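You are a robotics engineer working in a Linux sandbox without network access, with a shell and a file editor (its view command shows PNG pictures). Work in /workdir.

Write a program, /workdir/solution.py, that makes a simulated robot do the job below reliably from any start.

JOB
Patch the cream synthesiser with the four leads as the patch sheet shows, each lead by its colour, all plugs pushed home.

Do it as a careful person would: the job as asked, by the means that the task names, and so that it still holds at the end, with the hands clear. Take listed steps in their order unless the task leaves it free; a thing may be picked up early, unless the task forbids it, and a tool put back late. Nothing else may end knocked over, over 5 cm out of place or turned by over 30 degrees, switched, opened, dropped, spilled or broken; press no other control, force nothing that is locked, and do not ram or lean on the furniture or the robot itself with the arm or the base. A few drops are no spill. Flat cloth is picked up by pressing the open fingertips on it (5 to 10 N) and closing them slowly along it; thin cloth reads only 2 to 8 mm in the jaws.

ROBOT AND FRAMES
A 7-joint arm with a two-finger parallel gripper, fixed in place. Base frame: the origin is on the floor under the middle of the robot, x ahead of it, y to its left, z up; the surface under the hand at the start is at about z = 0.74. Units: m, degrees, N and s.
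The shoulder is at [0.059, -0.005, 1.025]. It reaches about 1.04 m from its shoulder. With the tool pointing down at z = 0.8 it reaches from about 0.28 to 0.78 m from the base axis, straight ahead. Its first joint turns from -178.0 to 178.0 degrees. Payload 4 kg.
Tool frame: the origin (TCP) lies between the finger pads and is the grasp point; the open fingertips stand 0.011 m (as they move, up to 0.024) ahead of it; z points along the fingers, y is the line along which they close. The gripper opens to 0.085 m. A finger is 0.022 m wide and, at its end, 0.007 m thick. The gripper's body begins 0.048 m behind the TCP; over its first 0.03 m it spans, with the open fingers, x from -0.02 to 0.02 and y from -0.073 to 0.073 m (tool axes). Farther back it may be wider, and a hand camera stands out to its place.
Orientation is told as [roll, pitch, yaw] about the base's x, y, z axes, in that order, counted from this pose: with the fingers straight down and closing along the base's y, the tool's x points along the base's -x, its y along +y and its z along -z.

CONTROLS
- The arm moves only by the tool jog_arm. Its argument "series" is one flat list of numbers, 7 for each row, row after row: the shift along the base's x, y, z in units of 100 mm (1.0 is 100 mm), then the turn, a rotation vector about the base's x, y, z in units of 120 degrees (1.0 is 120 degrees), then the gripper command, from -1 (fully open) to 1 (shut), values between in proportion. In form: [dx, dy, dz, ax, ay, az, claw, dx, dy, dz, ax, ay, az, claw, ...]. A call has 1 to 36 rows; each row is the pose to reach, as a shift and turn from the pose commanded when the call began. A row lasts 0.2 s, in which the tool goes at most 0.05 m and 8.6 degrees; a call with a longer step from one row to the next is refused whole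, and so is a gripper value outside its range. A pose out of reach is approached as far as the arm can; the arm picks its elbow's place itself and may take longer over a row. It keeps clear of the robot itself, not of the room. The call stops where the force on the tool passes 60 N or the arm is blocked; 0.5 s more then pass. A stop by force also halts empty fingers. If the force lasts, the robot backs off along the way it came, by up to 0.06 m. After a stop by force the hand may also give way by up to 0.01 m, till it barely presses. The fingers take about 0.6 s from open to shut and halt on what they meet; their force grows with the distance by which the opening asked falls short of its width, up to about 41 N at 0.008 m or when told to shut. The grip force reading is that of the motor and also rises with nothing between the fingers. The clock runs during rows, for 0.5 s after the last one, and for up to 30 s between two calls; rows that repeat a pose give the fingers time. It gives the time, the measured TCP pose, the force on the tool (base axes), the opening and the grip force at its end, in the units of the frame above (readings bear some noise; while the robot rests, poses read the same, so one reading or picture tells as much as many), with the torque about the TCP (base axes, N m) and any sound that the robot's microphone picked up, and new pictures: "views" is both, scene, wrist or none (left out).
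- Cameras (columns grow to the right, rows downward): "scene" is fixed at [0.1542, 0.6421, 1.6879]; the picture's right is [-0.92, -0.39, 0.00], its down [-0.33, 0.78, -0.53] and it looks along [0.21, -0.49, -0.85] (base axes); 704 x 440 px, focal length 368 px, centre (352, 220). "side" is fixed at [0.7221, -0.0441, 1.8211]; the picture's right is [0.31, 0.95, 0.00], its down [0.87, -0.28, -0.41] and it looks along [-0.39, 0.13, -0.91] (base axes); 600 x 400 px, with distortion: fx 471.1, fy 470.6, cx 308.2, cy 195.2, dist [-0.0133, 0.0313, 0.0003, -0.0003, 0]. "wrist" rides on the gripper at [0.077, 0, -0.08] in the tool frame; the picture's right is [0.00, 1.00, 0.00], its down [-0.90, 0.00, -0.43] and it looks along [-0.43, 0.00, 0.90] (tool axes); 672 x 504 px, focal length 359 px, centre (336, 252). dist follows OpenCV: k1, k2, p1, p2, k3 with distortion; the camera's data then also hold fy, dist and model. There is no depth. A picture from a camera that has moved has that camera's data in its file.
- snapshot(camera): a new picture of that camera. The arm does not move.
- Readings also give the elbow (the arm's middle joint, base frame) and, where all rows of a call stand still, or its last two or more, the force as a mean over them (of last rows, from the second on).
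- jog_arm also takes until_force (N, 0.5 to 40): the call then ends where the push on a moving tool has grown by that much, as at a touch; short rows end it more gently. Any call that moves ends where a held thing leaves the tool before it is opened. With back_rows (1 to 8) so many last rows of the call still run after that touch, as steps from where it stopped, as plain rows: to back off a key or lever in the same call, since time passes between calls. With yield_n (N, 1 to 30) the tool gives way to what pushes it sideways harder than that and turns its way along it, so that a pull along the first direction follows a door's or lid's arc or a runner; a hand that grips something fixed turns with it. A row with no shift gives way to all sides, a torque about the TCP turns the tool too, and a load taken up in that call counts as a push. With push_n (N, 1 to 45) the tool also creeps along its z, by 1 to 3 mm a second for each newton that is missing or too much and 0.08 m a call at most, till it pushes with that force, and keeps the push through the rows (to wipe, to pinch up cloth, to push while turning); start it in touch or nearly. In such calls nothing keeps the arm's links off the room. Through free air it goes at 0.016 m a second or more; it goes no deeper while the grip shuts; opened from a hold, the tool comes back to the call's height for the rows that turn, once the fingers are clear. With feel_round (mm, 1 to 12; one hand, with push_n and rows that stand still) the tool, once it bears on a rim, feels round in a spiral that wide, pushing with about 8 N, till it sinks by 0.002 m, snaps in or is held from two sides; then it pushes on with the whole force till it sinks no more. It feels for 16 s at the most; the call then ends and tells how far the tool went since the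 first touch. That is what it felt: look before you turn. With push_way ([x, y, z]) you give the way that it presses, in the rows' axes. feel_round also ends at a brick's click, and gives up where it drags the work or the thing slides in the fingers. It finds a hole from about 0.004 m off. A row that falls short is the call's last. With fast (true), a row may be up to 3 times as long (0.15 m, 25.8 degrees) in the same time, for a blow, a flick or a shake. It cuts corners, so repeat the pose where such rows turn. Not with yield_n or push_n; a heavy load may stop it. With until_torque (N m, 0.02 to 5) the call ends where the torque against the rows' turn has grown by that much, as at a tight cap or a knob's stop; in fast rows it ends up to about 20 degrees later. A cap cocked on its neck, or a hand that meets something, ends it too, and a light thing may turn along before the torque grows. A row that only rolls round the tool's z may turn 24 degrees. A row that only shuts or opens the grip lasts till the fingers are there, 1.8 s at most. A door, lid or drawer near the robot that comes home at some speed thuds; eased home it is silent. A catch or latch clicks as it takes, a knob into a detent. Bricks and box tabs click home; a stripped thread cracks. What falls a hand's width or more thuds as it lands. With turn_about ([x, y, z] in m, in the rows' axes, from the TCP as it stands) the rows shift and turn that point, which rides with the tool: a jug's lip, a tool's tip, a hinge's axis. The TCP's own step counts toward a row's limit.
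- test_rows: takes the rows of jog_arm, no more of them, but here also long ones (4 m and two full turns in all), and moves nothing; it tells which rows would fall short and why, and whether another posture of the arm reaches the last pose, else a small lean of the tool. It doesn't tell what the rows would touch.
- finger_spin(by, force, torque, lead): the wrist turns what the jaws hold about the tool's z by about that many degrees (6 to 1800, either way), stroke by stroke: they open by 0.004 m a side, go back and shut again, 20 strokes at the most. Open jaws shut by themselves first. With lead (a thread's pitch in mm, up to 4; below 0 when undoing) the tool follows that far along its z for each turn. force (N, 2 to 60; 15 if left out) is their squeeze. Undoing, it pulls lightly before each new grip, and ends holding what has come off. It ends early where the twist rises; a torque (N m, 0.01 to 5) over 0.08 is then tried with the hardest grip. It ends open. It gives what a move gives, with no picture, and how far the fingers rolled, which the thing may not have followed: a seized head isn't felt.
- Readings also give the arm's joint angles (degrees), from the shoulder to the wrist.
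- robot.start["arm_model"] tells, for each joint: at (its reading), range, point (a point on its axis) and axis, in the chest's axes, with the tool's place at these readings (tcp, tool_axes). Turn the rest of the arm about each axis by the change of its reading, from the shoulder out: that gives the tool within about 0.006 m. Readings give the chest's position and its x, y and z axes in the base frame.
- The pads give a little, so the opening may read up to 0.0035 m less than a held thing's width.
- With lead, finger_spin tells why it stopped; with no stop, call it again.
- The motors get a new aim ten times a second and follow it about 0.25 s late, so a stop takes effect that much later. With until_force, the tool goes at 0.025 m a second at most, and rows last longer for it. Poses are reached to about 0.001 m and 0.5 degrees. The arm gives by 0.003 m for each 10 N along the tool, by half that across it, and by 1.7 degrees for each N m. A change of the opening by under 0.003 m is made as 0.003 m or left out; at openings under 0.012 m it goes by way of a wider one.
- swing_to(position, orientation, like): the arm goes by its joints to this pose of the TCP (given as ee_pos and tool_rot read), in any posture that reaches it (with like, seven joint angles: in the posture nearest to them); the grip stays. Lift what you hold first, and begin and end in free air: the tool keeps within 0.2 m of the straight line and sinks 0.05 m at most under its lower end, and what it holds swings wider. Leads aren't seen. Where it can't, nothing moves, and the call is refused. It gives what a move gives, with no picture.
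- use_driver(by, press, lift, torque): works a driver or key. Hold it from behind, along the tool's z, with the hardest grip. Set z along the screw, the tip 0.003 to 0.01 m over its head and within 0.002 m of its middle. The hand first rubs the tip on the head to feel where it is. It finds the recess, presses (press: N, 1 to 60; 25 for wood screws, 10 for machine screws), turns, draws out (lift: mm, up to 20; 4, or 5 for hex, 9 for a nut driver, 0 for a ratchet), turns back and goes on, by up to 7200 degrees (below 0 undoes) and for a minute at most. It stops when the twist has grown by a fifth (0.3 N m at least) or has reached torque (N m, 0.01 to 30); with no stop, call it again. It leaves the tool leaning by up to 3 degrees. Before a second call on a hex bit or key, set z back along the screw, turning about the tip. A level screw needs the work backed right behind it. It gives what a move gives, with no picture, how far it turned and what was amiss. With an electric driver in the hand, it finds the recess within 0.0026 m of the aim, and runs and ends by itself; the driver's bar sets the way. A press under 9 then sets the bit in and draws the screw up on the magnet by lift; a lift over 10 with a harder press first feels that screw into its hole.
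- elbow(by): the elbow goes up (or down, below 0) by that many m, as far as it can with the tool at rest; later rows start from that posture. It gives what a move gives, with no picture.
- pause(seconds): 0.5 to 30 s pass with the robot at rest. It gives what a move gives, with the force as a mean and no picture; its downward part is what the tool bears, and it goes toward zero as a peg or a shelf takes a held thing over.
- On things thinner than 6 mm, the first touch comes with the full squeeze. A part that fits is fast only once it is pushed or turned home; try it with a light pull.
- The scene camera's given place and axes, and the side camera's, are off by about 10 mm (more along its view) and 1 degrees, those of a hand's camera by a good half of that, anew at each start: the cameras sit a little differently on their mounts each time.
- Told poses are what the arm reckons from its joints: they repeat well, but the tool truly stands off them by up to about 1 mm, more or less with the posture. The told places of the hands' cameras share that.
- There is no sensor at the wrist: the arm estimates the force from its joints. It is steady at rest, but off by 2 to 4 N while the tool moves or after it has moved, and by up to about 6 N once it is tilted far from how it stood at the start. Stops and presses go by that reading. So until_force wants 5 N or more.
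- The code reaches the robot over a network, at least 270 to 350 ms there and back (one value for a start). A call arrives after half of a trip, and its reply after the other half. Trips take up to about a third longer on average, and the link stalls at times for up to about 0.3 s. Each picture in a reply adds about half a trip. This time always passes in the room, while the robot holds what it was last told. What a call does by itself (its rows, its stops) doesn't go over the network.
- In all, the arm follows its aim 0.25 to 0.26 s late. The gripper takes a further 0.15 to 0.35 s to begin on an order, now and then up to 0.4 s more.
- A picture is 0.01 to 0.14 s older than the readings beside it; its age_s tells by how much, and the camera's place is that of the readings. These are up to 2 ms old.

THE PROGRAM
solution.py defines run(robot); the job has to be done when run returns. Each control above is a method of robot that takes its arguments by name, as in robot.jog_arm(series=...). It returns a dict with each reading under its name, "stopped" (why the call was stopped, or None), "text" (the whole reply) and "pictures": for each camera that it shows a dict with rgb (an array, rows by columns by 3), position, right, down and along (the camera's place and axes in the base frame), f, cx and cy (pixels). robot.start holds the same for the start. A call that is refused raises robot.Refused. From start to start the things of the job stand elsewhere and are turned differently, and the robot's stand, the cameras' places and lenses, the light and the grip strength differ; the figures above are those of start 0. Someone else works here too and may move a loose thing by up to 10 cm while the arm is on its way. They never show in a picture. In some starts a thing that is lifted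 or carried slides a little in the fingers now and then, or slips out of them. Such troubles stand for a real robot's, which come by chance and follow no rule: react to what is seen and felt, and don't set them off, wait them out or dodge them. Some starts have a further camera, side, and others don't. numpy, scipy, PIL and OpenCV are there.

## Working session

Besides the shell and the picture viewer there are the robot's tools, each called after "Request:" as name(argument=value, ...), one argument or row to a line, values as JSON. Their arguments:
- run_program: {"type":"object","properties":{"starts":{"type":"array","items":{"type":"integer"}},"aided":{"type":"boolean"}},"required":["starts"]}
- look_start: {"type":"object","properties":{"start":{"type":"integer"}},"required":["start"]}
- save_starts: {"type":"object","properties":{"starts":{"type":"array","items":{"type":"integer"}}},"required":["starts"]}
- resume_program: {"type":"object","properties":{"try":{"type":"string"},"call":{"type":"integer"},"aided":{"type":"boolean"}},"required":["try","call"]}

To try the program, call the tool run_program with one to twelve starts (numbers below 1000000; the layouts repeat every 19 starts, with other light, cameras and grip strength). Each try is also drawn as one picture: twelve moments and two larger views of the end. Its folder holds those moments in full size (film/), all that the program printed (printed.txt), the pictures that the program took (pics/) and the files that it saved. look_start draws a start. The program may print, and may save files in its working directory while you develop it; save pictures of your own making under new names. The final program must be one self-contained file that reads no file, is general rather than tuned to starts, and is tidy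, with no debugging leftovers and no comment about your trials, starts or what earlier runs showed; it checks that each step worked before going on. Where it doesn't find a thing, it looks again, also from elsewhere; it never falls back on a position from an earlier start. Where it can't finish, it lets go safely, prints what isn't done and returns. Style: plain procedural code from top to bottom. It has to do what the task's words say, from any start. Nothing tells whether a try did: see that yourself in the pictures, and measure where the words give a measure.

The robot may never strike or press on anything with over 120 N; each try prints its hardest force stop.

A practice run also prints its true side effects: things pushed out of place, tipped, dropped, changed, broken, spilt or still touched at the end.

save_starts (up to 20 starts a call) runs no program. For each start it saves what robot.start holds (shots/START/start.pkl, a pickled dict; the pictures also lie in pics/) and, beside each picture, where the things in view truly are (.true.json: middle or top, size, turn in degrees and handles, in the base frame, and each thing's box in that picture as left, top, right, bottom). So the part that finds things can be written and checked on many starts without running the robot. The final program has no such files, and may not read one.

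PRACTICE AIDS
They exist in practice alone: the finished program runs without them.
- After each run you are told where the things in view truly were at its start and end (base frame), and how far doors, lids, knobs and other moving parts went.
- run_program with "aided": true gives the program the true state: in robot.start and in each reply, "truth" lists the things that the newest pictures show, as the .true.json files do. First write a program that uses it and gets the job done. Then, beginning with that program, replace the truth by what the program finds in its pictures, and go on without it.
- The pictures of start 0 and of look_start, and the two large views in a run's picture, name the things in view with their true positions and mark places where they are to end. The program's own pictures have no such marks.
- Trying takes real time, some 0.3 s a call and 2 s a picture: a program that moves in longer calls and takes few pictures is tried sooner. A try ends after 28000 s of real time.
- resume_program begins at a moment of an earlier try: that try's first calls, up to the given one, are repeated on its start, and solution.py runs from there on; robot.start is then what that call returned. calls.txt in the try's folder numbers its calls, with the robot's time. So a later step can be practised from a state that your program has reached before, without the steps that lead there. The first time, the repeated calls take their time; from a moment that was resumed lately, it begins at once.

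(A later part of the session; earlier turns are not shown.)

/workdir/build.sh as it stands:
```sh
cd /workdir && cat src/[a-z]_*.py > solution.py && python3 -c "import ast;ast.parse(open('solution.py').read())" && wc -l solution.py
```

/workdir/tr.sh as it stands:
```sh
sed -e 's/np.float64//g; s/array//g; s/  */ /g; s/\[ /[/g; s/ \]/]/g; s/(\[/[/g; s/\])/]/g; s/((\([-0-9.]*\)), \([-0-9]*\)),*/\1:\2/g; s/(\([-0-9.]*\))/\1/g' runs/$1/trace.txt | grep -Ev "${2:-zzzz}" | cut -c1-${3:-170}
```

```bash
cd /workdir; sh tr.sh 028_start29 'hold|holes|offset|aim|entered' 150
```

```text
7 292 wires 3 {'blue': 0.071}
13 303 survey blue [([0.3534, 0.026 , 0.7479], [-0.99, -0.13, -0.04], 0.79)]
13 303 plan 7.4285 (24, True) 0.024 True None [3. 39. -1. 92. 1. 50. -26.]
18 320 again 0.0 0.0 0.6086
22 328 gripped 0.0032 [-1.5 -1. 0.4]
25 340 carried False 0.0032
37 375 wires 3 {'blue': 0.075}
43 385 survey blue [([0.4025, 0.0163, 0.7477], [-0.99, -0.12, -0.01], 0.78)]
43 385 plan 6.5425 (17, True) 0.024 True None [3. 36. -3. 91. 2. 52. 3.]
47 400 again 0.8033 1.0 0.743
51 409 gripped 0.0032 [-0.8 0. 2.7]
54 419 carried False 0.0027
66 453 wires 3 {'blue': 0.104}
83 486 survey blue [([0.5425, -0.0574, 0.7468], [0.06, -1. , -0.01], 0.74)]
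83 486 plan 1.8593 (15, False, 0, 0.046) 0.024 True (1, 1) [4. 38. 2. 98. 19. 45. -103.]
87 503 again 0.8053 1.0 0.7054
90 511 gripped 0.014 [0.6 0.4 1.5]
93 520 carried True 0.0135
100 531 slid [-0.0042 -0.0005 -0.003] [True True True] 0
102 535 leant 0.014 [-0.6 0.4 1.2] [-0.0007 -0. -0.0005]
106 545 corner 0.0473 [0.185 0.105] 18 True [0.24 0.15 0.25] [-0.9 -0.5 -0.5]
116 565 TEXT None : snap
117 566 pushed True [7.9:7 4.6:9 1.9:8] [-0.0002 -0.0001 -0.0296] [-2.6 -3.4 15.8]
128 590 wires 3 {'blue': 0.08}
128 590 swingforce [2.4 2.6 2.6 2.6 3.6]
```

```bash
cd /workdir && sh build.sh && rm -rf src_029 && cp -r src src_029
```

```text
1986 solution.py
```

Request:
run_program(
  starts=[43,44,45,46,48,50,51,52,53,54,56,57],
  aided=true,
)

```text
start 43: the program ran to its end; ended at 2687 s after 1073 calls; force stops 0; side effects: none; picture: runs/029_start43/film.png
truly, at the start (base frame, m): red patch lead middle [0.434, 0.594, 0.744]; red patch plug middle [0.318, 0.53, 0.747], turned 116.0 degrees; red patch plug middle [0.304, 0.568, 0.747], turned -75.0 degrees; blue patch lead middle [0.548, -0.069, 0.743]; blue patch plug middle [0.414, -0.067, 0.747], turned -121.0 degrees; blue patch plug middle [0.421, -0.028, 0.747], turned -120.0 degrees; yellow patch lead middle [0.428, -0.028, 0.745]; yellow patch plug middle [0.293, -0.033, 0.747], turned 81.0 degrees; yellow patch plug middle [0.3, 0.007, 0.747], turned 81.0 degrees; green patch lead middle [0.473, -0.127, 0.746]; green patch plug middle [0.363, -0.201, 0.747], turned -72.0 degrees; green patch plug middle [0.344, -0.165, 0.747], turned -65.0 degrees
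truly, at the end (base frame, m): red patch lead middle [0.496, 0.351, 0.875]; red patch plug middle [0.45, 0.285, 0.805], turned 53.0 degrees; red patch plug middle [0.458, 0.369, 0.805], turned -49.0 degrees; blue patch lead middle [0.469, 0.235, 0.847]; blue patch plug middle [0.406, 0.289, 0.805], turned -154.0 degrees; blue patch plug middle [0.433, 0.116, 0.805], turned -95.0 degrees; yellow patch lead middle [0.376, 0.206, 0.832]; yellow patch plug middle [0.346, 0.124, 0.805], turned 155.0 degrees; yellow patch plug middle [0.441, 0.2, 0.805], turned 17.0 degrees; green patch lead middle [0.397, 0.224, 0.832]; green patch plug middle [0.398, 0.204, 0.805], turned 98.0 degrees; green patch plug middle [0.362, 0.293, 0.805], turned 78.0 degrees
truly, parts that move: patch synthesiser amplifier knob turns from 0 (shut) to 270 (open) degrees: 135 at the start, 135 to 135 on the way, 135 at the end; patch synthesiser filter knob turns from 0 (shut) to 270 (open) degrees: 135 at the start, 134.3 to 139.1 on the way, 139.1 at the end; patch synthesiser modulator knob turns from 0 (shut) to 270 (open) degrees: 135 at the start, 135 to 135 on the way, 135 at the end; patch synthesiser oscillator knob turns from 0 (shut) to 270 (open) degrees: 135 at the start, 135 to 135 on the way, 135 at the end
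All four leads are patched.

start 44: the program ran to its end; ended at 1055 s after 464 calls; force stops 0; side effects: none; picture: runs/029_start44/film.png
truly, at the start (base frame, m): red patch lead middle [0.526, 0.395, 0.744]; red patch plug middle [0.399, 0.435, 0.747], turned -135.0 degrees; red patch plug middle [0.417, 0.471, 0.747], turned -123.0 degrees; blue patch lead middle [0.475, -0.059, 0.744]; blue patch plug middle [0.347, -0.098, 0.747], turned 104.0 degrees; blue patch plug middle [0.341, -0.059, 0.747], turned -87.0 degrees; yellow patch lead middle [0.422, -0.208, 0.744]; yellow patch plug middle [0.29, -0.224, 0.747], turned 99.0 degrees; yellow patch plug middle [0.291, -0.183, 0.747], turned -99.0 degrees; green patch lead middle [0.461, -0.283, 0.744]; green patch plug middle [0.328, -0.296, 0.747], turned 94.0 degrees; green patch plug middle [0.33, -0.256, 0.747], turned -119.0 degrees; patch synthesiser amplifier knob middle [0.547, 0.071, 0.807], turned to 135.0 degrees (shut 0.0, open 270.0); patch synthesiser modulator knob middle [0.527, 0.153, 0.807], turned to 135.0 degrees (shut 0.0, open 270.0); patch synthesiser middle [0.454, 0.179, 0.77], turned -76.0 degrees; patch synthesiser filter knob middle [0.506, 0.236, 0.807], turned to 135.0 degrees (shut 0.0, open 270.0)
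truly, at the end (base frame, m): red patch lead middle [0.435, 0.211, 0.845]; red patch plug middle [0.44, 0.307, 0.805], turned -76.0 degrees; red patch plug middle [0.461, 0.225, 0.805], turned 46.0 degrees; blue patch lead middle [0.46, 0.13, 0.824]; blue patch plug middle [0.503, 0.06, 0.805], turned 104.0 degrees; blue patch plug middle [0.419, 0.214, 0.805], turned 28.0 degrees; yellow patch lead middle [0.422, 0.081, 0.832]; yellow patch plug middle [0.417, 0.038, 0.805], turned 103.0 degrees; yellow patch plug middle [0.482, 0.142, 0.805], turned -14.0 degrees; green patch lead middle [0.386, 0.212, 0.834]; green patch plug middle [0.376, 0.203, 0.805], turned -65.0 degrees; green patch plug middle [0.439, 0.132, 0.805], turned 97.0 degrees
truly, parts that move: patch synthesiser amplifier knob turns from 0 (shut) to 270 (open) degrees: 135 at the start, 135 to 135 on the way, 135 at the end; patch synthesiser modulator knob turns from 0 (shut) to 270 (open) degrees: 135 at the start, 135 to 135 on the way, 135 at the end; patch synthesiser filter knob turns from 0 (shut) to 270 (open) degrees: 135 at the start, 135 to 135 on the way, 135 at the end; patch synthesiser oscillator knob turns from 0 (shut) to 270 (open) degrees: 135 at the start, 135 to 135 on the way, 135 at the end
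All four leads are patched.

start 45: the program ran to its end; ended at 943 s after 403 calls; force stops 0; side effects: none; picture: runs/029_start45/film.png
truly, at the start (base frame, m): red patch lead middle [0.497, 0.423, 0.744]; red patch plug middle [0.367, 0.453, 0.747], turned 74.0 degrees; red patch plug middle [0.382, 0.491, 0.747], turned -117.0 degrees; blue patch lead middle [0.52, -0.123, 0.744]; blue patch plug middle [0.386, -0.116, 0.747], turned 84.0 degrees; blue patch plug middle [0.395, -0.077, 0.747], turned -108.0 degrees; yellow patch lead middle [0.455, -0.209, 0.744]; yellow patch plug middle [0.322, -0.221, 0.747], turned 93.0 degrees; yellow patch plug middle [0.324, -0.181, 0.747], turned -100.0 degrees; green patch lead middle [0.498, -0.288, 0.744]; green patch plug middle [0.365, -0.302, 0.747], turned 95.0 degrees; green patch plug middle [0.367, -0.262, 0.747], turned -99.0 degrees; patch synthesiser modulator knob middle [0.482, 0.143, 0.807], turned to 135.0 degrees (shut 0.0, open 270.0); patch synthesiser filter knob middle [0.465, 0.226, 0.807], turned to 135.0 degrees (shut 0.0, open 270.0); patch synthesiser amplifier knob middle [0.498, 0.059, 0.807], turned to 135.0 degrees (shut 0.0, open 270.0); patch synthesiser middle [0.411, 0.172, 0.77], turned -79.0 degrees
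truly, at the end (base frame, m): red patch lead middle [0.434, 0.216, 0.828]; red patch plug middle [0.42, 0.217, 0.805], turned -3.0 degrees; red patch plug middle [0.404, 0.301, 0.805], turned -50.0 degrees; blue patch lead middle [0.405, 0.124, 0.84]; blue patch plug middle [0.377, 0.209, 0.805], turned 9.0 degrees; blue patch plug middle [0.453, 0.051, 0.805], turned 121.0 degrees; yellow patch lead middle [0.359, 0.068, 0.849]; yellow patch plug middle [0.367, 0.033, 0.805], turned 104.0 degrees; yellow patch plug middle [0.437, 0.134, 0.805], turned 47.0 degrees; green patch lead middle [0.351, 0.212, 0.834]; green patch plug middle [0.334, 0.2, 0.805], turned -94.0 degrees; green patch plug middle [0.393, 0.125, 0.805], turned 99.0 degrees
truly, parts that move: patch synthesiser modulator knob turns from 0 (shut) to 270 (open) degrees: 135 at the start, 135 to 135 on the way, 135 at the end; patch synthesiser filter knob turns from 0 (shut) to 270 (open) degrees: 135 at the start, 135 to 135 on the way, 135 at the end; patch synthesiser amplifier knob turns from 0 (shut) to 270 (open) degrees: 135 at the start, 135 to 135 on the way, 135 at the end; patch synthesiser oscillator knob turns from 0 (shut) to 270 (open) degrees: 135 at the start, 135 to 135 on the way, 135 at the end
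All four leads are patched.

start 46: the program ran to its end; ended at 1691 s after 797 calls; force stops 0; side effects: none; picture: runs/029_start46/film.png
truly, at the start (base frame, m): red patch lead middle [0.619, 0.661, 0.744]; red patch plug middle [0.518, 0.574, 0.747], turned 128.0 degrees; red patch plug middle [0.496, 0.608, 0.747], turned -63.0 degrees; blue patch lead middle [0.629, -0.078, 0.744]; blue patch plug middle [0.499, -0.046, 0.747], turned -121.0 degrees; blue patch plug middle [0.515, -0.009, 0.747], turned -120.0 degrees; yellow patch lead middle [0.539, -0.11, 0.745]; yellow patch plug middle [0.406, -0.118, 0.747], turned 87.0 degrees; yellow patch plug middle [0.409, -0.078, 0.747], turned 88.0 degrees; green patch lead middle [0.628, -0.176, 0.744]; green patch plug middle [0.498, -0.205, 0.747], turned 103.0 degrees; green patch plug middle [0.495, -0.166, 0.747], turned 99.0 degrees; patch synthesiser amplifier knob middle [0.587, 0.1, 0.807], turned to 135.0 degrees (shut 0.0, open 270.0); patch synthesiser modulator knob middle [0.591, 0.185, 0.807], turned to 135.0 degrees (shut 0.0, open 270.0); patch synthesiser middle [0.53, 0.231, 0.77], turned -93.0 degrees; patch synthesiser filter knob middle [0.596, 0.27, 0.807], turned to 135.0 degrees (shut 0.0, open 270.0)
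truly, at the end (base frame, m): red patch lead middle [0.543, 0.322, 0.826]; red patch plug middle [0.55, 0.272, 0.805], turned 62.0 degrees; red patch plug middle [0.555, 0.357, 0.805], turned -63.0 degrees; blue patch lead middle [0.485, 0.15, 0.837]; blue patch plug middle [0.506, 0.275, 0.805], turned 26.0 degrees; blue patch plug middle [0.541, 0.103, 0.805], turned -95.0 degrees; yellow patch lead middle [0.393, 0.112, 0.796]; yellow patch plug middle [0.453, 0.107, 0.805], turned 46.0 degrees; yellow patch plug middle [0.28, 0.073, 0.644], turned -168.0 degrees; green patch lead middle [0.419, 0.223, 0.844]; green patch plug middle [0.463, 0.277, 0.805], turned -48.0 degrees; green patch plug middle [0.502, 0.19, 0.805], turned 132.0 degrees
truly, parts that move: patch synthesiser amplifier knob turns from 0 (shut) to 270 (open) degrees: 135 at the start, 135 to 135 on the way, 135 at the end; patch synthesiser modulator knob turns from 0 (shut) to 270 (open) degrees: 135 at the start, 135 to 135 on the way, 135 at the end; patch synthesiser filter knob turns from 0 (shut) to 270 (open) degrees: 135 at the start, 135 to 135 on the way, 135 at the end; patch synthesiser oscillator knob turns from 0 (shut) to 270 (open) degrees: 135 at the start, 135 to 135 on the way, 135 at the end
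Not done: a yellow plug isn't in its socket

start 48: the program ran to its end; ended at 1842 s after 753 calls; force stops 0; side effects: none; picture: runs/029_start48/film.png
truly, at the start (base frame, m): red patch lead middle [0.448, 0.562, 0.744]; red patch plug middle [0.318, 0.532, 0.747], turned 100.0 degrees; red patch plug middle [0.315, 0.572, 0.747], turned -91.0 degrees; blue patch lead middle [0.49, -0.004, 0.744]; blue patch plug middle [0.361, -0.036, 0.747], turned 102.0 degrees; blue patch plug middle [0.357, 0.004, 0.747], turned -90.0 degrees; yellow patch lead middle [0.439, -0.088, 0.744]; yellow patch plug middle [0.307, -0.109, 0.747], turned 97.0 degrees; yellow patch plug middle [0.307, -0.069, 0.747], turned -96.0 degrees; green patch lead middle [0.448, -0.203, 0.744]; green patch plug middle [0.314, -0.206, 0.747], turned 90.0 degrees; green patch plug middle [0.32, -0.166, 0.747], turned -104.0 degrees; patch synthesiser filter knob middle [0.483, 0.27, 0.807], turned to 135.0 degrees (shut 0.0, open 270.0); patch synthesiser oscillator knob middle [0.478, 0.354, 0.807], turned to 135.0 degrees (shut 0.0, open 270.0); patch synthesiser modulator knob middle [0.487, 0.185, 0.807], turned to 135.0 degrees (shut 0.0, open 270.0); patch synthesiser middle [0.421, 0.224, 0.77], turned -87.0 degrees
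truly, at the end (base frame, m): red patch lead middle [0.486, 0.295, 0.808]; red patch plug middle [0.437, 0.267, 0.806], turned 116.0 degrees; red patch plug middle [0.433, 0.352, 0.805], turned -58.0 degrees; blue patch lead middle [0.405, 0.14, 0.839]; blue patch plug middle [0.446, 0.097, 0.805], turned 102.0 degrees; blue patch plug middle [0.393, 0.265, 0.805], turned -175.0 degrees; yellow patch lead middle [0.363, 0.186, 0.868]; yellow patch plug middle [0.358, 0.093, 0.805], turned 121.0 degrees; yellow patch plug middle [0.441, 0.182, 0.805], turned 50.0 degrees; green patch lead middle [0.392, 0.227, 0.85]; green patch plug middle [0.397, 0.18, 0.805], turned 100.0 degrees; green patch plug middle [0.349, 0.263, 0.805], turned 27.0 degrees
truly, parts that move: patch synthesiser filter knob turns from 0 (shut) to 270 (open) degrees: 135 at the start, 135 to 135 on the way, 135 at the end; patch synthesiser oscillator knob turns from 0 (shut) to 270 (open) degrees: 135 at the start, 135 to 135 on the way, 135 at the end; patch synthesiser modulator knob turns from 0 (shut) to 270 (open) degrees: 135 at the start, 135 to 135 on the way, 135 at the end; patch synthesiser amplifier knob turns from 0 (shut) to 270 (open) degrees: 135 at the start, 135 to 135 on the way, 135 at the end
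All four leads are patched.

start 50: the program ran to its end; ended at 1209 s after 512 calls; force stops 0; side effects: none; picture: runs/029_start50/film.png
truly, at the start (base frame, m): red patch lead middle [0.592, 0.576, 0.744]; red patch plug middle [0.467, 0.531, 0.747], turned 107.0 degrees; red patch plug middle [0.459, 0.57, 0.747], turned -84.0 degrees; blue patch lead middle [0.499, 0.023, 0.744]; blue patch plug middle [0.384, -0.044, 0.747], turned 118.0 degrees; blue patch plug middle [0.369, -0.007, 0.747], turned -75.0 degrees; yellow patch lead middle [0.496, -0.104, 0.744]; yellow patch plug middle [0.364, -0.13, 0.747], turned 117.0 degrees; yellow patch plug middle [0.364, -0.09, 0.747], turned -98.0 degrees; green patch lead middle [0.474, -0.176, 0.744]; green patch plug middle [0.344, -0.204, 0.747], turned 106.0 degrees; green patch plug middle [0.34, -0.164, 0.747], turned -96.0 degrees; patch synthesiser amplifier knob middle [0.52, 0.109, 0.807], turned to 135.0 degrees (shut 0.0, open 270.0)
truly, at the end (base frame, m): red patch lead middle [0.542, 0.359, 0.83]; red patch plug middle [0.536, 0.284, 0.805], turned 128.0 degrees; red patch plug middle [0.565, 0.364, 0.805], turned -72.0 degrees; blue patch lead middle [0.529, 0.232, 0.832]; blue patch plug middle [0.477, 0.125, 0.805], turned 94.0 degrees; blue patch plug middle [0.494, 0.3, 0.805], turned 64.0 degrees; yellow patch lead middle [0.442, 0.231, 0.839]; yellow patch plug middle [0.394, 0.155, 0.805], turned 105.0 degrees; yellow patch plug middle [0.506, 0.205, 0.805], turned -44.0 degrees; green patch lead middle [0.519, 0.276, 0.847]; green patch plug middle [0.465, 0.22, 0.805], turned 89.0 degrees; green patch plug middle [0.453, 0.315, 0.805], turned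 -117.0 degrees
truly, parts that move: patch synthesiser amplifier knob turns from 0 (shut) to 270 (open) degrees: 135 at the start, 135 to 135 on the way, 135 at the end; patch synthesiser modulator knob turns from 0 (shut) to 270 (open) degrees: 135 at the start, 135 to 135 on the way, 135 at the end; patch synthesiser filter knob turns from 0 (shut) to 270 (open) degrees: 135 at the start, 134.9 to 135 on the way, 134.9 at the end; patch synthesiser oscillator knob turns from 0 (shut) to 270 (open) degrees: 135 at the start, 135 to 135 on the way, 135 at the end
All four leads are patched.

start 51: the program ran to its end; ended at 1083 s after 478 calls; force stops 0; side effects: none; picture: runs/029_start51/film.png
truly, at the start (base frame, m): red patch lead middle [0.521, 0.469, 0.744]; red patch plug middle [0.388, 0.467, 0.747], turned 88.0 degrees; red patch plug middle [0.393, 0.506, 0.747], turned -103.0 degrees; blue patch lead middle [0.476, -0.103, 0.744]; blue patch plug middle [0.346, -0.133, 0.747], turned 100.0 degrees; blue patch plug middle [0.343, -0.093, 0.747], turned -92.0 degrees; yellow patch lead middle [0.433, -0.204, 0.744]; yellow patch plug middle [0.301, -0.227, 0.747], turned 107.0 degrees; yellow patch plug middle [0.301, -0.187, 0.747], turned -96.0 degrees; green patch lead middle [0.444, -0.28, 0.744]; green patch plug middle [0.313, -0.307, 0.747], turned 101.0 degrees; green patch plug middle [0.311, -0.267, 0.747], turned -94.0 degrees; patch synthesiser amplifier knob middle [0.488, 0.048, 0.807], turned to 135.0 degrees (shut 0.0, open 270.0); patch synthesiser modulator knob middle [0.479, 0.132, 0.807], turned to 135.0 degrees (shut 0.0, open 270.0); patch synthesiser filter knob middle [0.47, 0.217, 0.807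], turned to 135.0 degrees (shut 0.0, open 270.0); patch synthesiser middle [0.411, 0.168, 0.77], turned -84.0 degrees
truly, at the end (base frame, m): red patch lead middle [0.43, 0.205, 0.835]; red patch plug middle [0.414, 0.296, 0.806], turned -59.0 degrees; red patch plug middle [0.423, 0.212, 0.805], turned 103.0 degrees; blue patch lead middle [0.421, 0.13, 0.835]; blue patch plug middle [0.442, 0.043, 0.805], turned 109.0 degrees; blue patch plug middle [0.38, 0.207, 0.805], turned -166.0 degrees; yellow patch lead middle [0.355, 0.107, 0.839]; yellow patch plug middle [0.355, 0.033, 0.805], turned 120.0 degrees; yellow patch plug middle [0.433, 0.127, 0.805], turned 23.0 degrees; green patch lead middle [0.378, 0.141, 0.831]; green patch plug middle [0.389, 0.122, 0.805], turned 121.0 degrees; green patch plug middle [0.336, 0.202, 0.805], turned 73.0 degrees
truly, parts that move: patch synthesiser amplifier knob turns from 0 (shut) to 270 (open) degrees: 135 at the start, 135 to 135 on the way, 135 at the end; patch synthesiser modulator knob turns from 0 (shut) to 270 (open) degrees: 135 at the start, 135 to 135 on the way, 135 at the end; patch synthesiser filter knob turns from 0 (shut) to 270 (open) degrees: 135 at the start, 135 to 135 on the way, 135 at the end; patch synthesiser oscillator knob turns from 0 (shut) to 270 (open) degrees: 135 at the start, 135 to 135 on the way, 135 at the end
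All four leads are patched.

start 52: the program ran to its end; ended at 1105 s after 480 calls; force stops 0; side effects: none; picture: runs/029_start52/film.png
truly, at the start (base frame, m): red patch lead middle [0.395, 0.595, 0.744]; red patch plug middle [0.291, 0.512, 0.747], turned 126.0 degrees; red patch plug middle [0.271, 0.547, 0.747], turned -66.0 degrees; blue patch lead middle [0.478, -0.044, 0.744]; blue patch plug middle [0.343, -0.05, 0.747], turned 131.0 degrees; blue patch plug middle [0.349, -0.011, 0.747], turned -106.0 degrees; yellow patch lead middle [0.443, -0.112, 0.744]; yellow patch plug middle [0.311, -0.126, 0.747], turned 100.0 degrees; yellow patch plug middle [0.311, -0.086, 0.747], turned -98.0 degrees; green patch lead middle [0.426, -0.206, 0.744]; green patch plug middle [0.292, -0.204, 0.747], turned 88.0 degrees; green patch plug middle [0.299, -0.164, 0.747], turned -106.0 degrees
truly, at the end (base frame, m): red patch lead middle [0.435, 0.258, 0.829]; red patch plug middle [0.457, 0.265, 0.806], turned 45.0 degrees; red patch plug middle [0.445, 0.348, 0.805], turned -63.0 degrees; blue patch lead middle [0.452, 0.199, 0.832]; blue patch plug middle [0.481, 0.096, 0.805], turned 108.0 degrees; blue patch plug middle [0.413, 0.258, 0.805], turned 36.0 degrees; yellow patch lead middle [0.405, 0.115, 0.836]; yellow patch plug middle [0.394, 0.084, 0.805], turned 119.0 degrees; yellow patch plug middle [0.469, 0.18, 0.805], turned 33.0 degrees; green patch lead middle [0.396, 0.162, 0.847]; green patch plug middle [0.426, 0.174, 0.805], turned 104.0 degrees; green patch plug middle [0.37, 0.252, 0.805], turned 77.0 degrees
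truly, parts that move: patch synthesiser amplifier knob turns from 0 (shut) to 270 (open) degrees: 135 at the start, 135 to 135 on the way, 135 at the end; patch synthesiser filter knob turns from 0 (shut) to 270 (open) degrees: 135 at the start, 135 to 135 on the way, 135 at the end; patch synthesiser modulator knob turns from 0 (shut) to 270 (open) degrees: 135 at the start, 135 to 135 on the way, 135 at the end; patch synthesiser oscillator knob turns from 0 (shut) to 270 (open) degrees: 135 at the start, 135 to 135 on the way, 135 at the end
All four leads are patched.

start 53: the program ran to its end; ended at 1704 s after 715 calls; force stops 1, the hardest at 60 N; side effects: none; picture: runs/029_start53/film.png
truly, at the start (base frame, m): red patch lead middle [0.574, 0.421, 0.744]; red patch plug middle [0.444, 0.395, 0.747], turned 99.0 degrees; red patch plug middle [0.442, 0.435, 0.747], turned -93.0 degrees; blue patch lead middle [0.565, -0.211, 0.744]; blue patch plug middle [0.432, -0.194, 0.747], turned -110.0 degrees; blue patch plug middle [0.444, -0.156, 0.747], turned -122.0 degrees; yellow patch lead middle [0.546, -0.263, 0.745]; yellow patch plug middle [0.414, -0.28, 0.747], turned 99.0 degrees; yellow patch plug middle [0.414, -0.24, 0.747], turned -156.0 degrees; green patch lead middle [0.523, -0.34, 0.744]; green patch plug middle [0.39, -0.351, 0.747], turned 93.0 degrees; green patch plug middle [0.393, -0.311, 0.747], turned -100.0 degrees; patch synthesiser filter knob middle [0.595, 0.119, 0.807], turned to 135.0 degrees (shut 0.0, open 270.0); patch synthesiser oscillator knob middle [0.615, 0.202, 0.807], turned to 135.0 degrees (shut 0.0, open 270.0); patch synthesiser middle [0.523, 0.092, 0.77], turned -103.0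 degrees; patch synthesiser modulator knob middle [0.576, 0.036, 0.807], turned to 135.0 degrees (shut 0.0, open 270.0)
truly, at the end (base frame, m): red patch lead middle [0.562, 0.2, 0.828]; red patch plug middle [0.55, 0.13, 0.805], turned 114.0 degrees; red patch plug middle [0.569, 0.213, 0.805], turned -79.0 degrees; blue patch lead middle [0.515, 0.021, 0.842]; blue patch plug middle [0.507, 0.14, 0.805], turned 132.0 degrees; blue patch plug middle [0.512, -0.035, 0.805], turned 101.0 degrees; yellow patch lead middle [0.515, -0.003, 0.848]; yellow patch plug middle [0.426, -0.015, 0.805], turned 89.0 degrees; yellow patch plug middle [0.531, 0.047, 0.805], turned -34.0 degrees; green patch lead middle [0.518, 0.142, 0.847]; green patch plug middle [0.464, 0.15, 0.805], turned 123.0 degrees; green patch plug middle [0.488, 0.057, 0.805], turned 120.0 degrees
truly, parts that move: patch synthesiser filter knob turns from 0 (shut) to 270 (open) degrees: 135 at the start, 135 to 135 on the way, 135 at the end; patch synthesiser oscillator knob turns from 0 (shut) to 270 (open) degrees: 135 at the start, 135 to 135 on the way, 135 at the end; patch synthesiser modulator knob turns from 0 (shut) to 270 (open) degrees: 135 at the start, 135 to 135 on the way, 135 at the end; patch synthesiser amplifier knob turns from 0 (shut) to 270 (open) degrees: 135 at the start, 135 to 135 on the way, 135 at the end
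All four leads are patched.

start 54: the program ran to its end; ended at 1322 s after 592 calls; force stops 0; side effects: none; picture: runs/029_start54/film.png
truly, at the start (base frame, m): red patch lead middle [0.507, 0.55, 0.744]; red patch plug middle [0.392, 0.482, 0.747], turned 118.0 degrees; red patch plug middle [0.377, 0.519, 0.747], turned -73.0 degrees; blue patch lead middle [0.482, -0.095, 0.744]; blue patch plug middle [0.349, -0.11, 0.747], turned 120.0 degrees; blue patch plug middle [0.351, -0.07, 0.747], turned -99.0 degrees; yellow patch lead middle [0.496, -0.156, 0.747]; yellow patch plug middle [0.364, -0.18, 0.747], turned 92.0 degrees; yellow patch plug middle [0.364, -0.14, 0.747], turned 106.0 degrees; green patch lead middle [0.563, -0.208, 0.744]; green patch plug middle [0.439, -0.256, 0.747], turned 117.0 degrees; green patch plug middle [0.429, -0.217, 0.747], turned 108.0 degrees
truly, at the end (base frame, m): red patch lead middle [0.516, 0.277, 0.834]; red patch plug middle [0.526, 0.201, 0.806], turned -91.0 degrees; red patch plug middle [0.55, 0.283, 0.805], turned -78.0 degrees; blue patch lead middle [0.519, 0.134, 0.832]; blue patch plug middle [0.484, 0.214, 0.805], turned 170.0 degrees; blue patch plug middle [0.478, 0.038, 0.805], turned 100.0 degrees; yellow patch lead middle [0.454, 0.073, 0.831]; yellow patch plug middle [0.394, 0.063, 0.805], turned 107.0 degrees; yellow patch plug middle [0.502, 0.12, 0.805], turned -2.0 degrees; green patch lead middle [0.445, 0.213, 0.827]; green patch plug middle [0.441, 0.226, 0.805], turned 1.0 degrees; green patch plug middle [0.46, 0.132, 0.806], turned 92.0 degrees
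truly, parts that move: patch synthesiser amplifier knob turns from 0 (shut) to 270 (open) degrees: 135 at the start, 135 to 135 on the way, 135 at the end; patch synthesiser modulator knob turns from 0 (shut) to 270 (open) degrees: 135 at the start, 135 to 135 on the way, 135 at the end; patch synthesiser filter knob turns from 0 (shut) to 270 (open) degrees: 135 at the start, 135 to 135 on the way, 135 at the end; patch synthesiser oscillator knob turns from 0 (shut) to 270 (open) degrees: 135 at the start, 135 to 135 on the way, 135 at the end
All four leads are patched.

start 56: the program ran to its end; ended at 1019 s after 473 calls; force stops 0; side effects: none; picture: runs/029_start56/film.png
truly, at the start (base frame, m): red patch lead middle [0.468, 0.409, 0.744]; red patch plug middle [0.337, 0.389, 0.747], turned 96.0 degrees; red patch plug middle [0.337, 0.429, 0.747], turned -95.0 degrees; blue patch lead middle [0.496, -0.188, 0.744]; blue patch plug middle [0.364, -0.212, 0.747], turned 102.0 degrees; blue patch plug middle [0.364, -0.172, 0.747], turned -97.0 degrees; yellow patch lead middle [0.497, -0.259, 0.744]; yellow patch plug middle [0.364, -0.28, 0.747], turned 110.0 degrees; yellow patch plug middle [0.364, -0.24, 0.747], turned -116.0 degrees; green patch lead middle [0.494, -0.329, 0.744]; green patch plug middle [0.362, -0.351, 0.747], turned 101.0 degrees; green patch plug middle [0.36, -0.311, 0.747], turned -100.0 degrees; patch synthesiser modulator knob middle [0.504, 0.005, 0.807], turned to 135.0 degrees (shut 0.0, open 270.0); patch synthesiser filter knob middle [0.525, 0.087, 0.807], turned to 135.0 degrees (shut 0.0, open 270.0); patch synthesiser amplifier knob middle [0.483, -0.078, 0.807], turned to 135.0 degrees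 (shut 0.0, open 270.0); patch synthesiser middle [0.453, 0.062, 0.77], turned -105.0 degrees
truly, at the end (base frame, m): red patch lead middle [0.548, 0.113, 0.849]; red patch plug middle [0.5, 0.181, 0.805], turned -91.0 degrees; red patch plug middle [0.48, 0.098, 0.805], turned -165.0 degrees; blue patch lead middle [0.39, 0.044, 0.831]; blue patch plug middle [0.437, 0.109, 0.805], turned -147.0 degrees; blue patch plug middle [0.438, -0.066, 0.805], turned 100.0 degrees; yellow patch lead middle [0.382, 0.054, 0.859]; yellow patch plug middle [0.459, 0.016, 0.805], turned 146.0 degrees; yellow patch plug middle [0.353, -0.045, 0.805], turned 107.0 degrees; green patch lead middle [0.436, 0.111, 0.833]; green patch plug middle [0.394, 0.12, 0.805], turned 151.0 degrees; green patch plug middle [0.416, 0.027, 0.805], turned 108.0 degrees
truly, parts that move: patch synthesiser modulator knob turns from 0 (shut) to 270 (open) degrees: 135 at the start, 135 to 135 on the way, 135 at the end; patch synthesiser filter knob turns from 0 (shut) to 270 (open) degrees: 135 at the start, 135 to 135 on the way, 135 at the end; patch synthesiser amplifier knob turns from 0 (shut) to 270 (open) degrees: 135 at the start, 135 to 135 on the way, 135 at the end; patch synthesiser oscillator knob turns from 0 (shut) to 270 (open) degrees: 135 at the start, 135 to 135 on the way, 135 at the end
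All four leads are patched.

start 57: the program ran to its end; ended at 1616 s after 743 calls; force stops 1, the hardest at 60 N; side effects: none; picture: runs/029_start57/film.png
truly, at the start (base frame, m): red patch lead middle [0.457, 0.488, 0.744]; red patch plug middle [0.344, 0.418, 0.747], turned 119.0 degrees; red patch plug middle [0.328, 0.455, 0.747], turned -72.0 degrees; blue patch lead middle [0.427, -0.17, 0.744]; blue patch plug middle [0.297, -0.196, 0.747], turned 102.0 degrees; blue patch plug middle [0.295, -0.156, 0.747], turned -94.0 degrees; yellow patch lead middle [0.444, -0.246, 0.744]; yellow patch plug middle [0.313, -0.276, 0.747], turned 106.0 degrees; yellow patch plug middle [0.31, -0.236, 0.747], turned -96.0 degrees; green patch lead middle [0.441, -0.321, 0.744]; green patch plug middle [0.311, -0.351, 0.747], turned 103.0 degrees; green patch plug middle [0.308, -0.311, 0.747], turned -101.0 degrees; patch synthesiser filter knob middle [0.483, 0.099, 0.807], turned to 135.0 degrees (shut 0.0, open 270.0); patch synthesiser modulator knob middle [0.473, 0.014, 0.807], turned to 135.0 degrees (shut 0.0, open 270.0); patch synthesiser oscillator knob middle [0.493, 0.183, 0.807], turned to 135.0 degrees (shut 0.0, open 270.0); patch synthesiser middle [0.415, 0.064, 0.77], turned -97.0 degrees
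truly, at the end (base frame, m): red patch lead middle [0.442, 0.095, 0.83]; red patch plug middle [0.447, 0.188, 0.805], turned -66.0 degrees; red patch plug middle [0.438, 0.104, 0.805], turned 117.0 degrees; blue patch lead middle [0.379, 0.028, 0.83]; blue patch plug middle [0.418, -0.065, 0.806], turned 95.0 degrees; blue patch plug middle [0.394, 0.109, 0.806], turned 64.0 degrees; yellow patch lead middle [0.35, 0.033, 0.842]; yellow patch plug middle [0.33, -0.055, 0.805], turned 108.0 degrees; yellow patch plug middle [0.428, 0.019, 0.805], turned 48.0 degrees; green patch lead middle [0.38, 0.03, 0.836]; green patch plug middle [0.384, 0.024, 0.805], turned 76.0 degrees; green patch plug middle [0.35, 0.114, 0.805], turned -179.0 degrees
truly, parts that move: patch synthesiser filter knob turns from 0 (shut) to 270 (open) degrees: 135 at the start, 135 to 135 on the way, 135 at the end; patch synthesiser modulator knob turns from 0 (shut) to 270 (open) degrees: 135 at the start, 135 to 135 on the way, 135 at the end; patch synthesiser oscillator knob turns from 0 (shut) to 270 (open) degrees: 135 at the start, 135 to 135 on the way, 135 at the end; patch synthesiser amplifier knob turns from 0 (shut) to 270 (open) degrees: 135 at the start, 135 to 135 on the way, 135 at the end
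All four leads are patched.
```

```bash
cd /workdir; for s in 43 44 45 46 48 50 51 52 53 54 56 57; do echo -n "$s: "; awk '{print $3}' runs/029_start$s/trace.txt | grep -E '^[A-Z]{3,}|plan|stays|anew' | grep -v TEXT | sort | uniq -c | awk '{printf "%s %s, ",$2,$1}'; grep swingforce runs/029_start$s/trace.txt | cut -d' ' -f4-; done; grep -h "TEXT" runs/029_*/trace.txt | grep -v snap | cut -c1-120; grep -h stays runs/029*/trace.txt | cut -c1-60 | tr '\n' ';'
```

```text
43: GIVEUP 9, REFUSED 1, TRAPPED 1, plan 23, [3.6 3.6 3.8 3.9 4.1]
44: plan 8, stays 2, [4.3 4.4 4.4 4.5 4.8]
45: plan 8, stays 1, [3.3 3.3 3.5 3.5 3.7]
46: NOPLAN 4, plan 8, [3.8 3.8 4.1 4.1 4.9]
48: BLOCKED 1, GIVEUP 4, MOVED 2, NOPICK 1, SNAG 1, TAUT 1, TRAPPED 1, plan 15, [ 4.8  4.9  5.7  8.1 14.9]
50: GIVEUP 1, NOLEAN 1, plan 10, stays 1, [3.5 3.5 3.5 3.6 3.9]
51: TRAPPED 2, anew 1, plan 8, [3.  3.1 3.2 3.5 3.7]
52: plan 9, [4.  4.2 4.2 4.5 5. ]
53: BLOCKED 1, NOPICK 1, NOPLAN 1, REFUSED 7, SNAG 1, TRAPPED 1, plan 13, [4.1 4.2 4.4 4.4 5.3]
54: MISS 5, NOSLID 1, TRAPPED 2, anew 1, plan 9, stays 1, [3.1 3.1 3.2 3.4 7. ]
56: TRAPPED 2, anew 1, plan 8, [3.2 3.3 3.4 3.8 3.9]
57: GIVEUP 1, LEANSTOP 1, MISS 11, SNAG 5, TRAPPED 3, anew 1, plan 12, stays 1, [2.9 3.1 3.1 3.2 4.9]
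309 805 TEXT stopped in row 3: the force on the tool passed its limit at 60 N (the readings are from after the stop); th
645 1397 TEXT stopped in row 1: the force on the tool passed its limit at 60 N (the readings are from after the stop); t
255 584 stays 0.0 0.59767866;401 904 stays -0.0005 0.6363463;207 486 stays -0.0005 0.6058343;124 278 stays -0.0005 0.71999496;571 1264 stays 0.0 0.36242366;463 1056 stays -0.0005 0.702612;
```

```bash
cd /workdir && sh tr.sh 029_start46 'hold|holes|offset|again|aim|entered|gripped|lifted|carried True|TEXT None : snap|known|stops so far|swept|wires|leant|slid|pushed True|inspect' 150 | awk '$1>=170' | head -50
```

```text
290 648 survey yellow []
290 648 NOPLAN
294 655 survey red [([0.5049, 0.6138, 0.7479], [-0.84, -0.54, -0.01], 0.89), ([0.5264, 0.5798, 0.7479], [-0.85, -0.53, -0.], 0.85)]
294 655 plan 3.5782 (-15, False, 0, 0.046) 0.024 True (0, 0) [54. 63. -9. 44. 17. 60. 149.]
350 790 survey red [([0.4097, 0.4503, 0.7481], [-0.92, 0.38, -0.03], 0.87)]
350 790 plan 2.8873 (0, False, 0, 0.046) 0.024 True (1, 0) [53. 47. 0. 77. 2. 56. 104.]
361 826 corner 0.0019 [-0.185 -0.105] 18 True [-0.24 -0.15 0.25] [0.1 0.5 -2.6]
375 852 corner 0.0019 [-0.185 -0.105] 18 True [-0.24 -0.16 0.25] [1. 0.9 -2.3]
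402 913 survey green [([0.5082, -0.2044, 0.7475], [-1. , -0.08, -0.], 0.85), ([0.505 , -0.1646, 0.7475], [-1. , -0.08, -0.01], 0.85)]
402 913 plan 2.406 (15, False, 0, 0.046) 0.024 True (2, 1) [-7. 47. 18. 82. -8. 67. -151.]
450 1020 survey green [([0.5393, 0.0026, 0.7722], [-0.09, -0.76, -0.64], 0.74)]
450 1020 plan 1.0956 (55, False, -25, 0.046) 0.024 False (1, 2) [12. 48. 5. 74. 10. 77. -90.]
582 1283 survey yellow []
582 1283 NOPLAN
679 1464 survey yellow []
679 1464 NOPLAN
774 1639 survey yellow []
774 1639 NOPLAN
797 1690 swingforce [3.8 3.8 4.1 4.1 4.9]
```

```bash
cd /workdir; ls runs | tail -20; wc -l src/*; cat tr.sh
```

```text
021_start29
022_start25
023_start29
024_start29
025_start29
026_start29
027_start29
028_start29
029_start43
029_start44
029_start45
029_start46
029_start48
029_start50
029_start51
029_start52
029_start53
029_start54
029_start56
029_start57
  112 src/a_head.py
   51 src/b_cam.py
  159 src/c_synth.py
   78 src/d_arm.py
  113 src/e_room.py
  174 src/f_move.py
   52 src/g_sheet.py
  294 src/h_plug.py
  197 src/i_survey.py
  237 src/j_plan.py
  391 src/k_act.py
   86 src/l_main.py
   42 src/z_debug.py
 1986 total
sed -e 's/np.float64//g; s/array//g; s/  */ /g; s/\[ /[/g; s/ \]/]/g; s/(\[/[/g; s/\])/]/g; s/((\([-0-9.]*\)), \([-0-9]*\)),*/\1:\2/g; s/(\([-0-9.]*\))/\1/g' runs/$1/trace.txt | grep -Ev "${2:-zzzz}" | cut -c1-${3:-170}
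```

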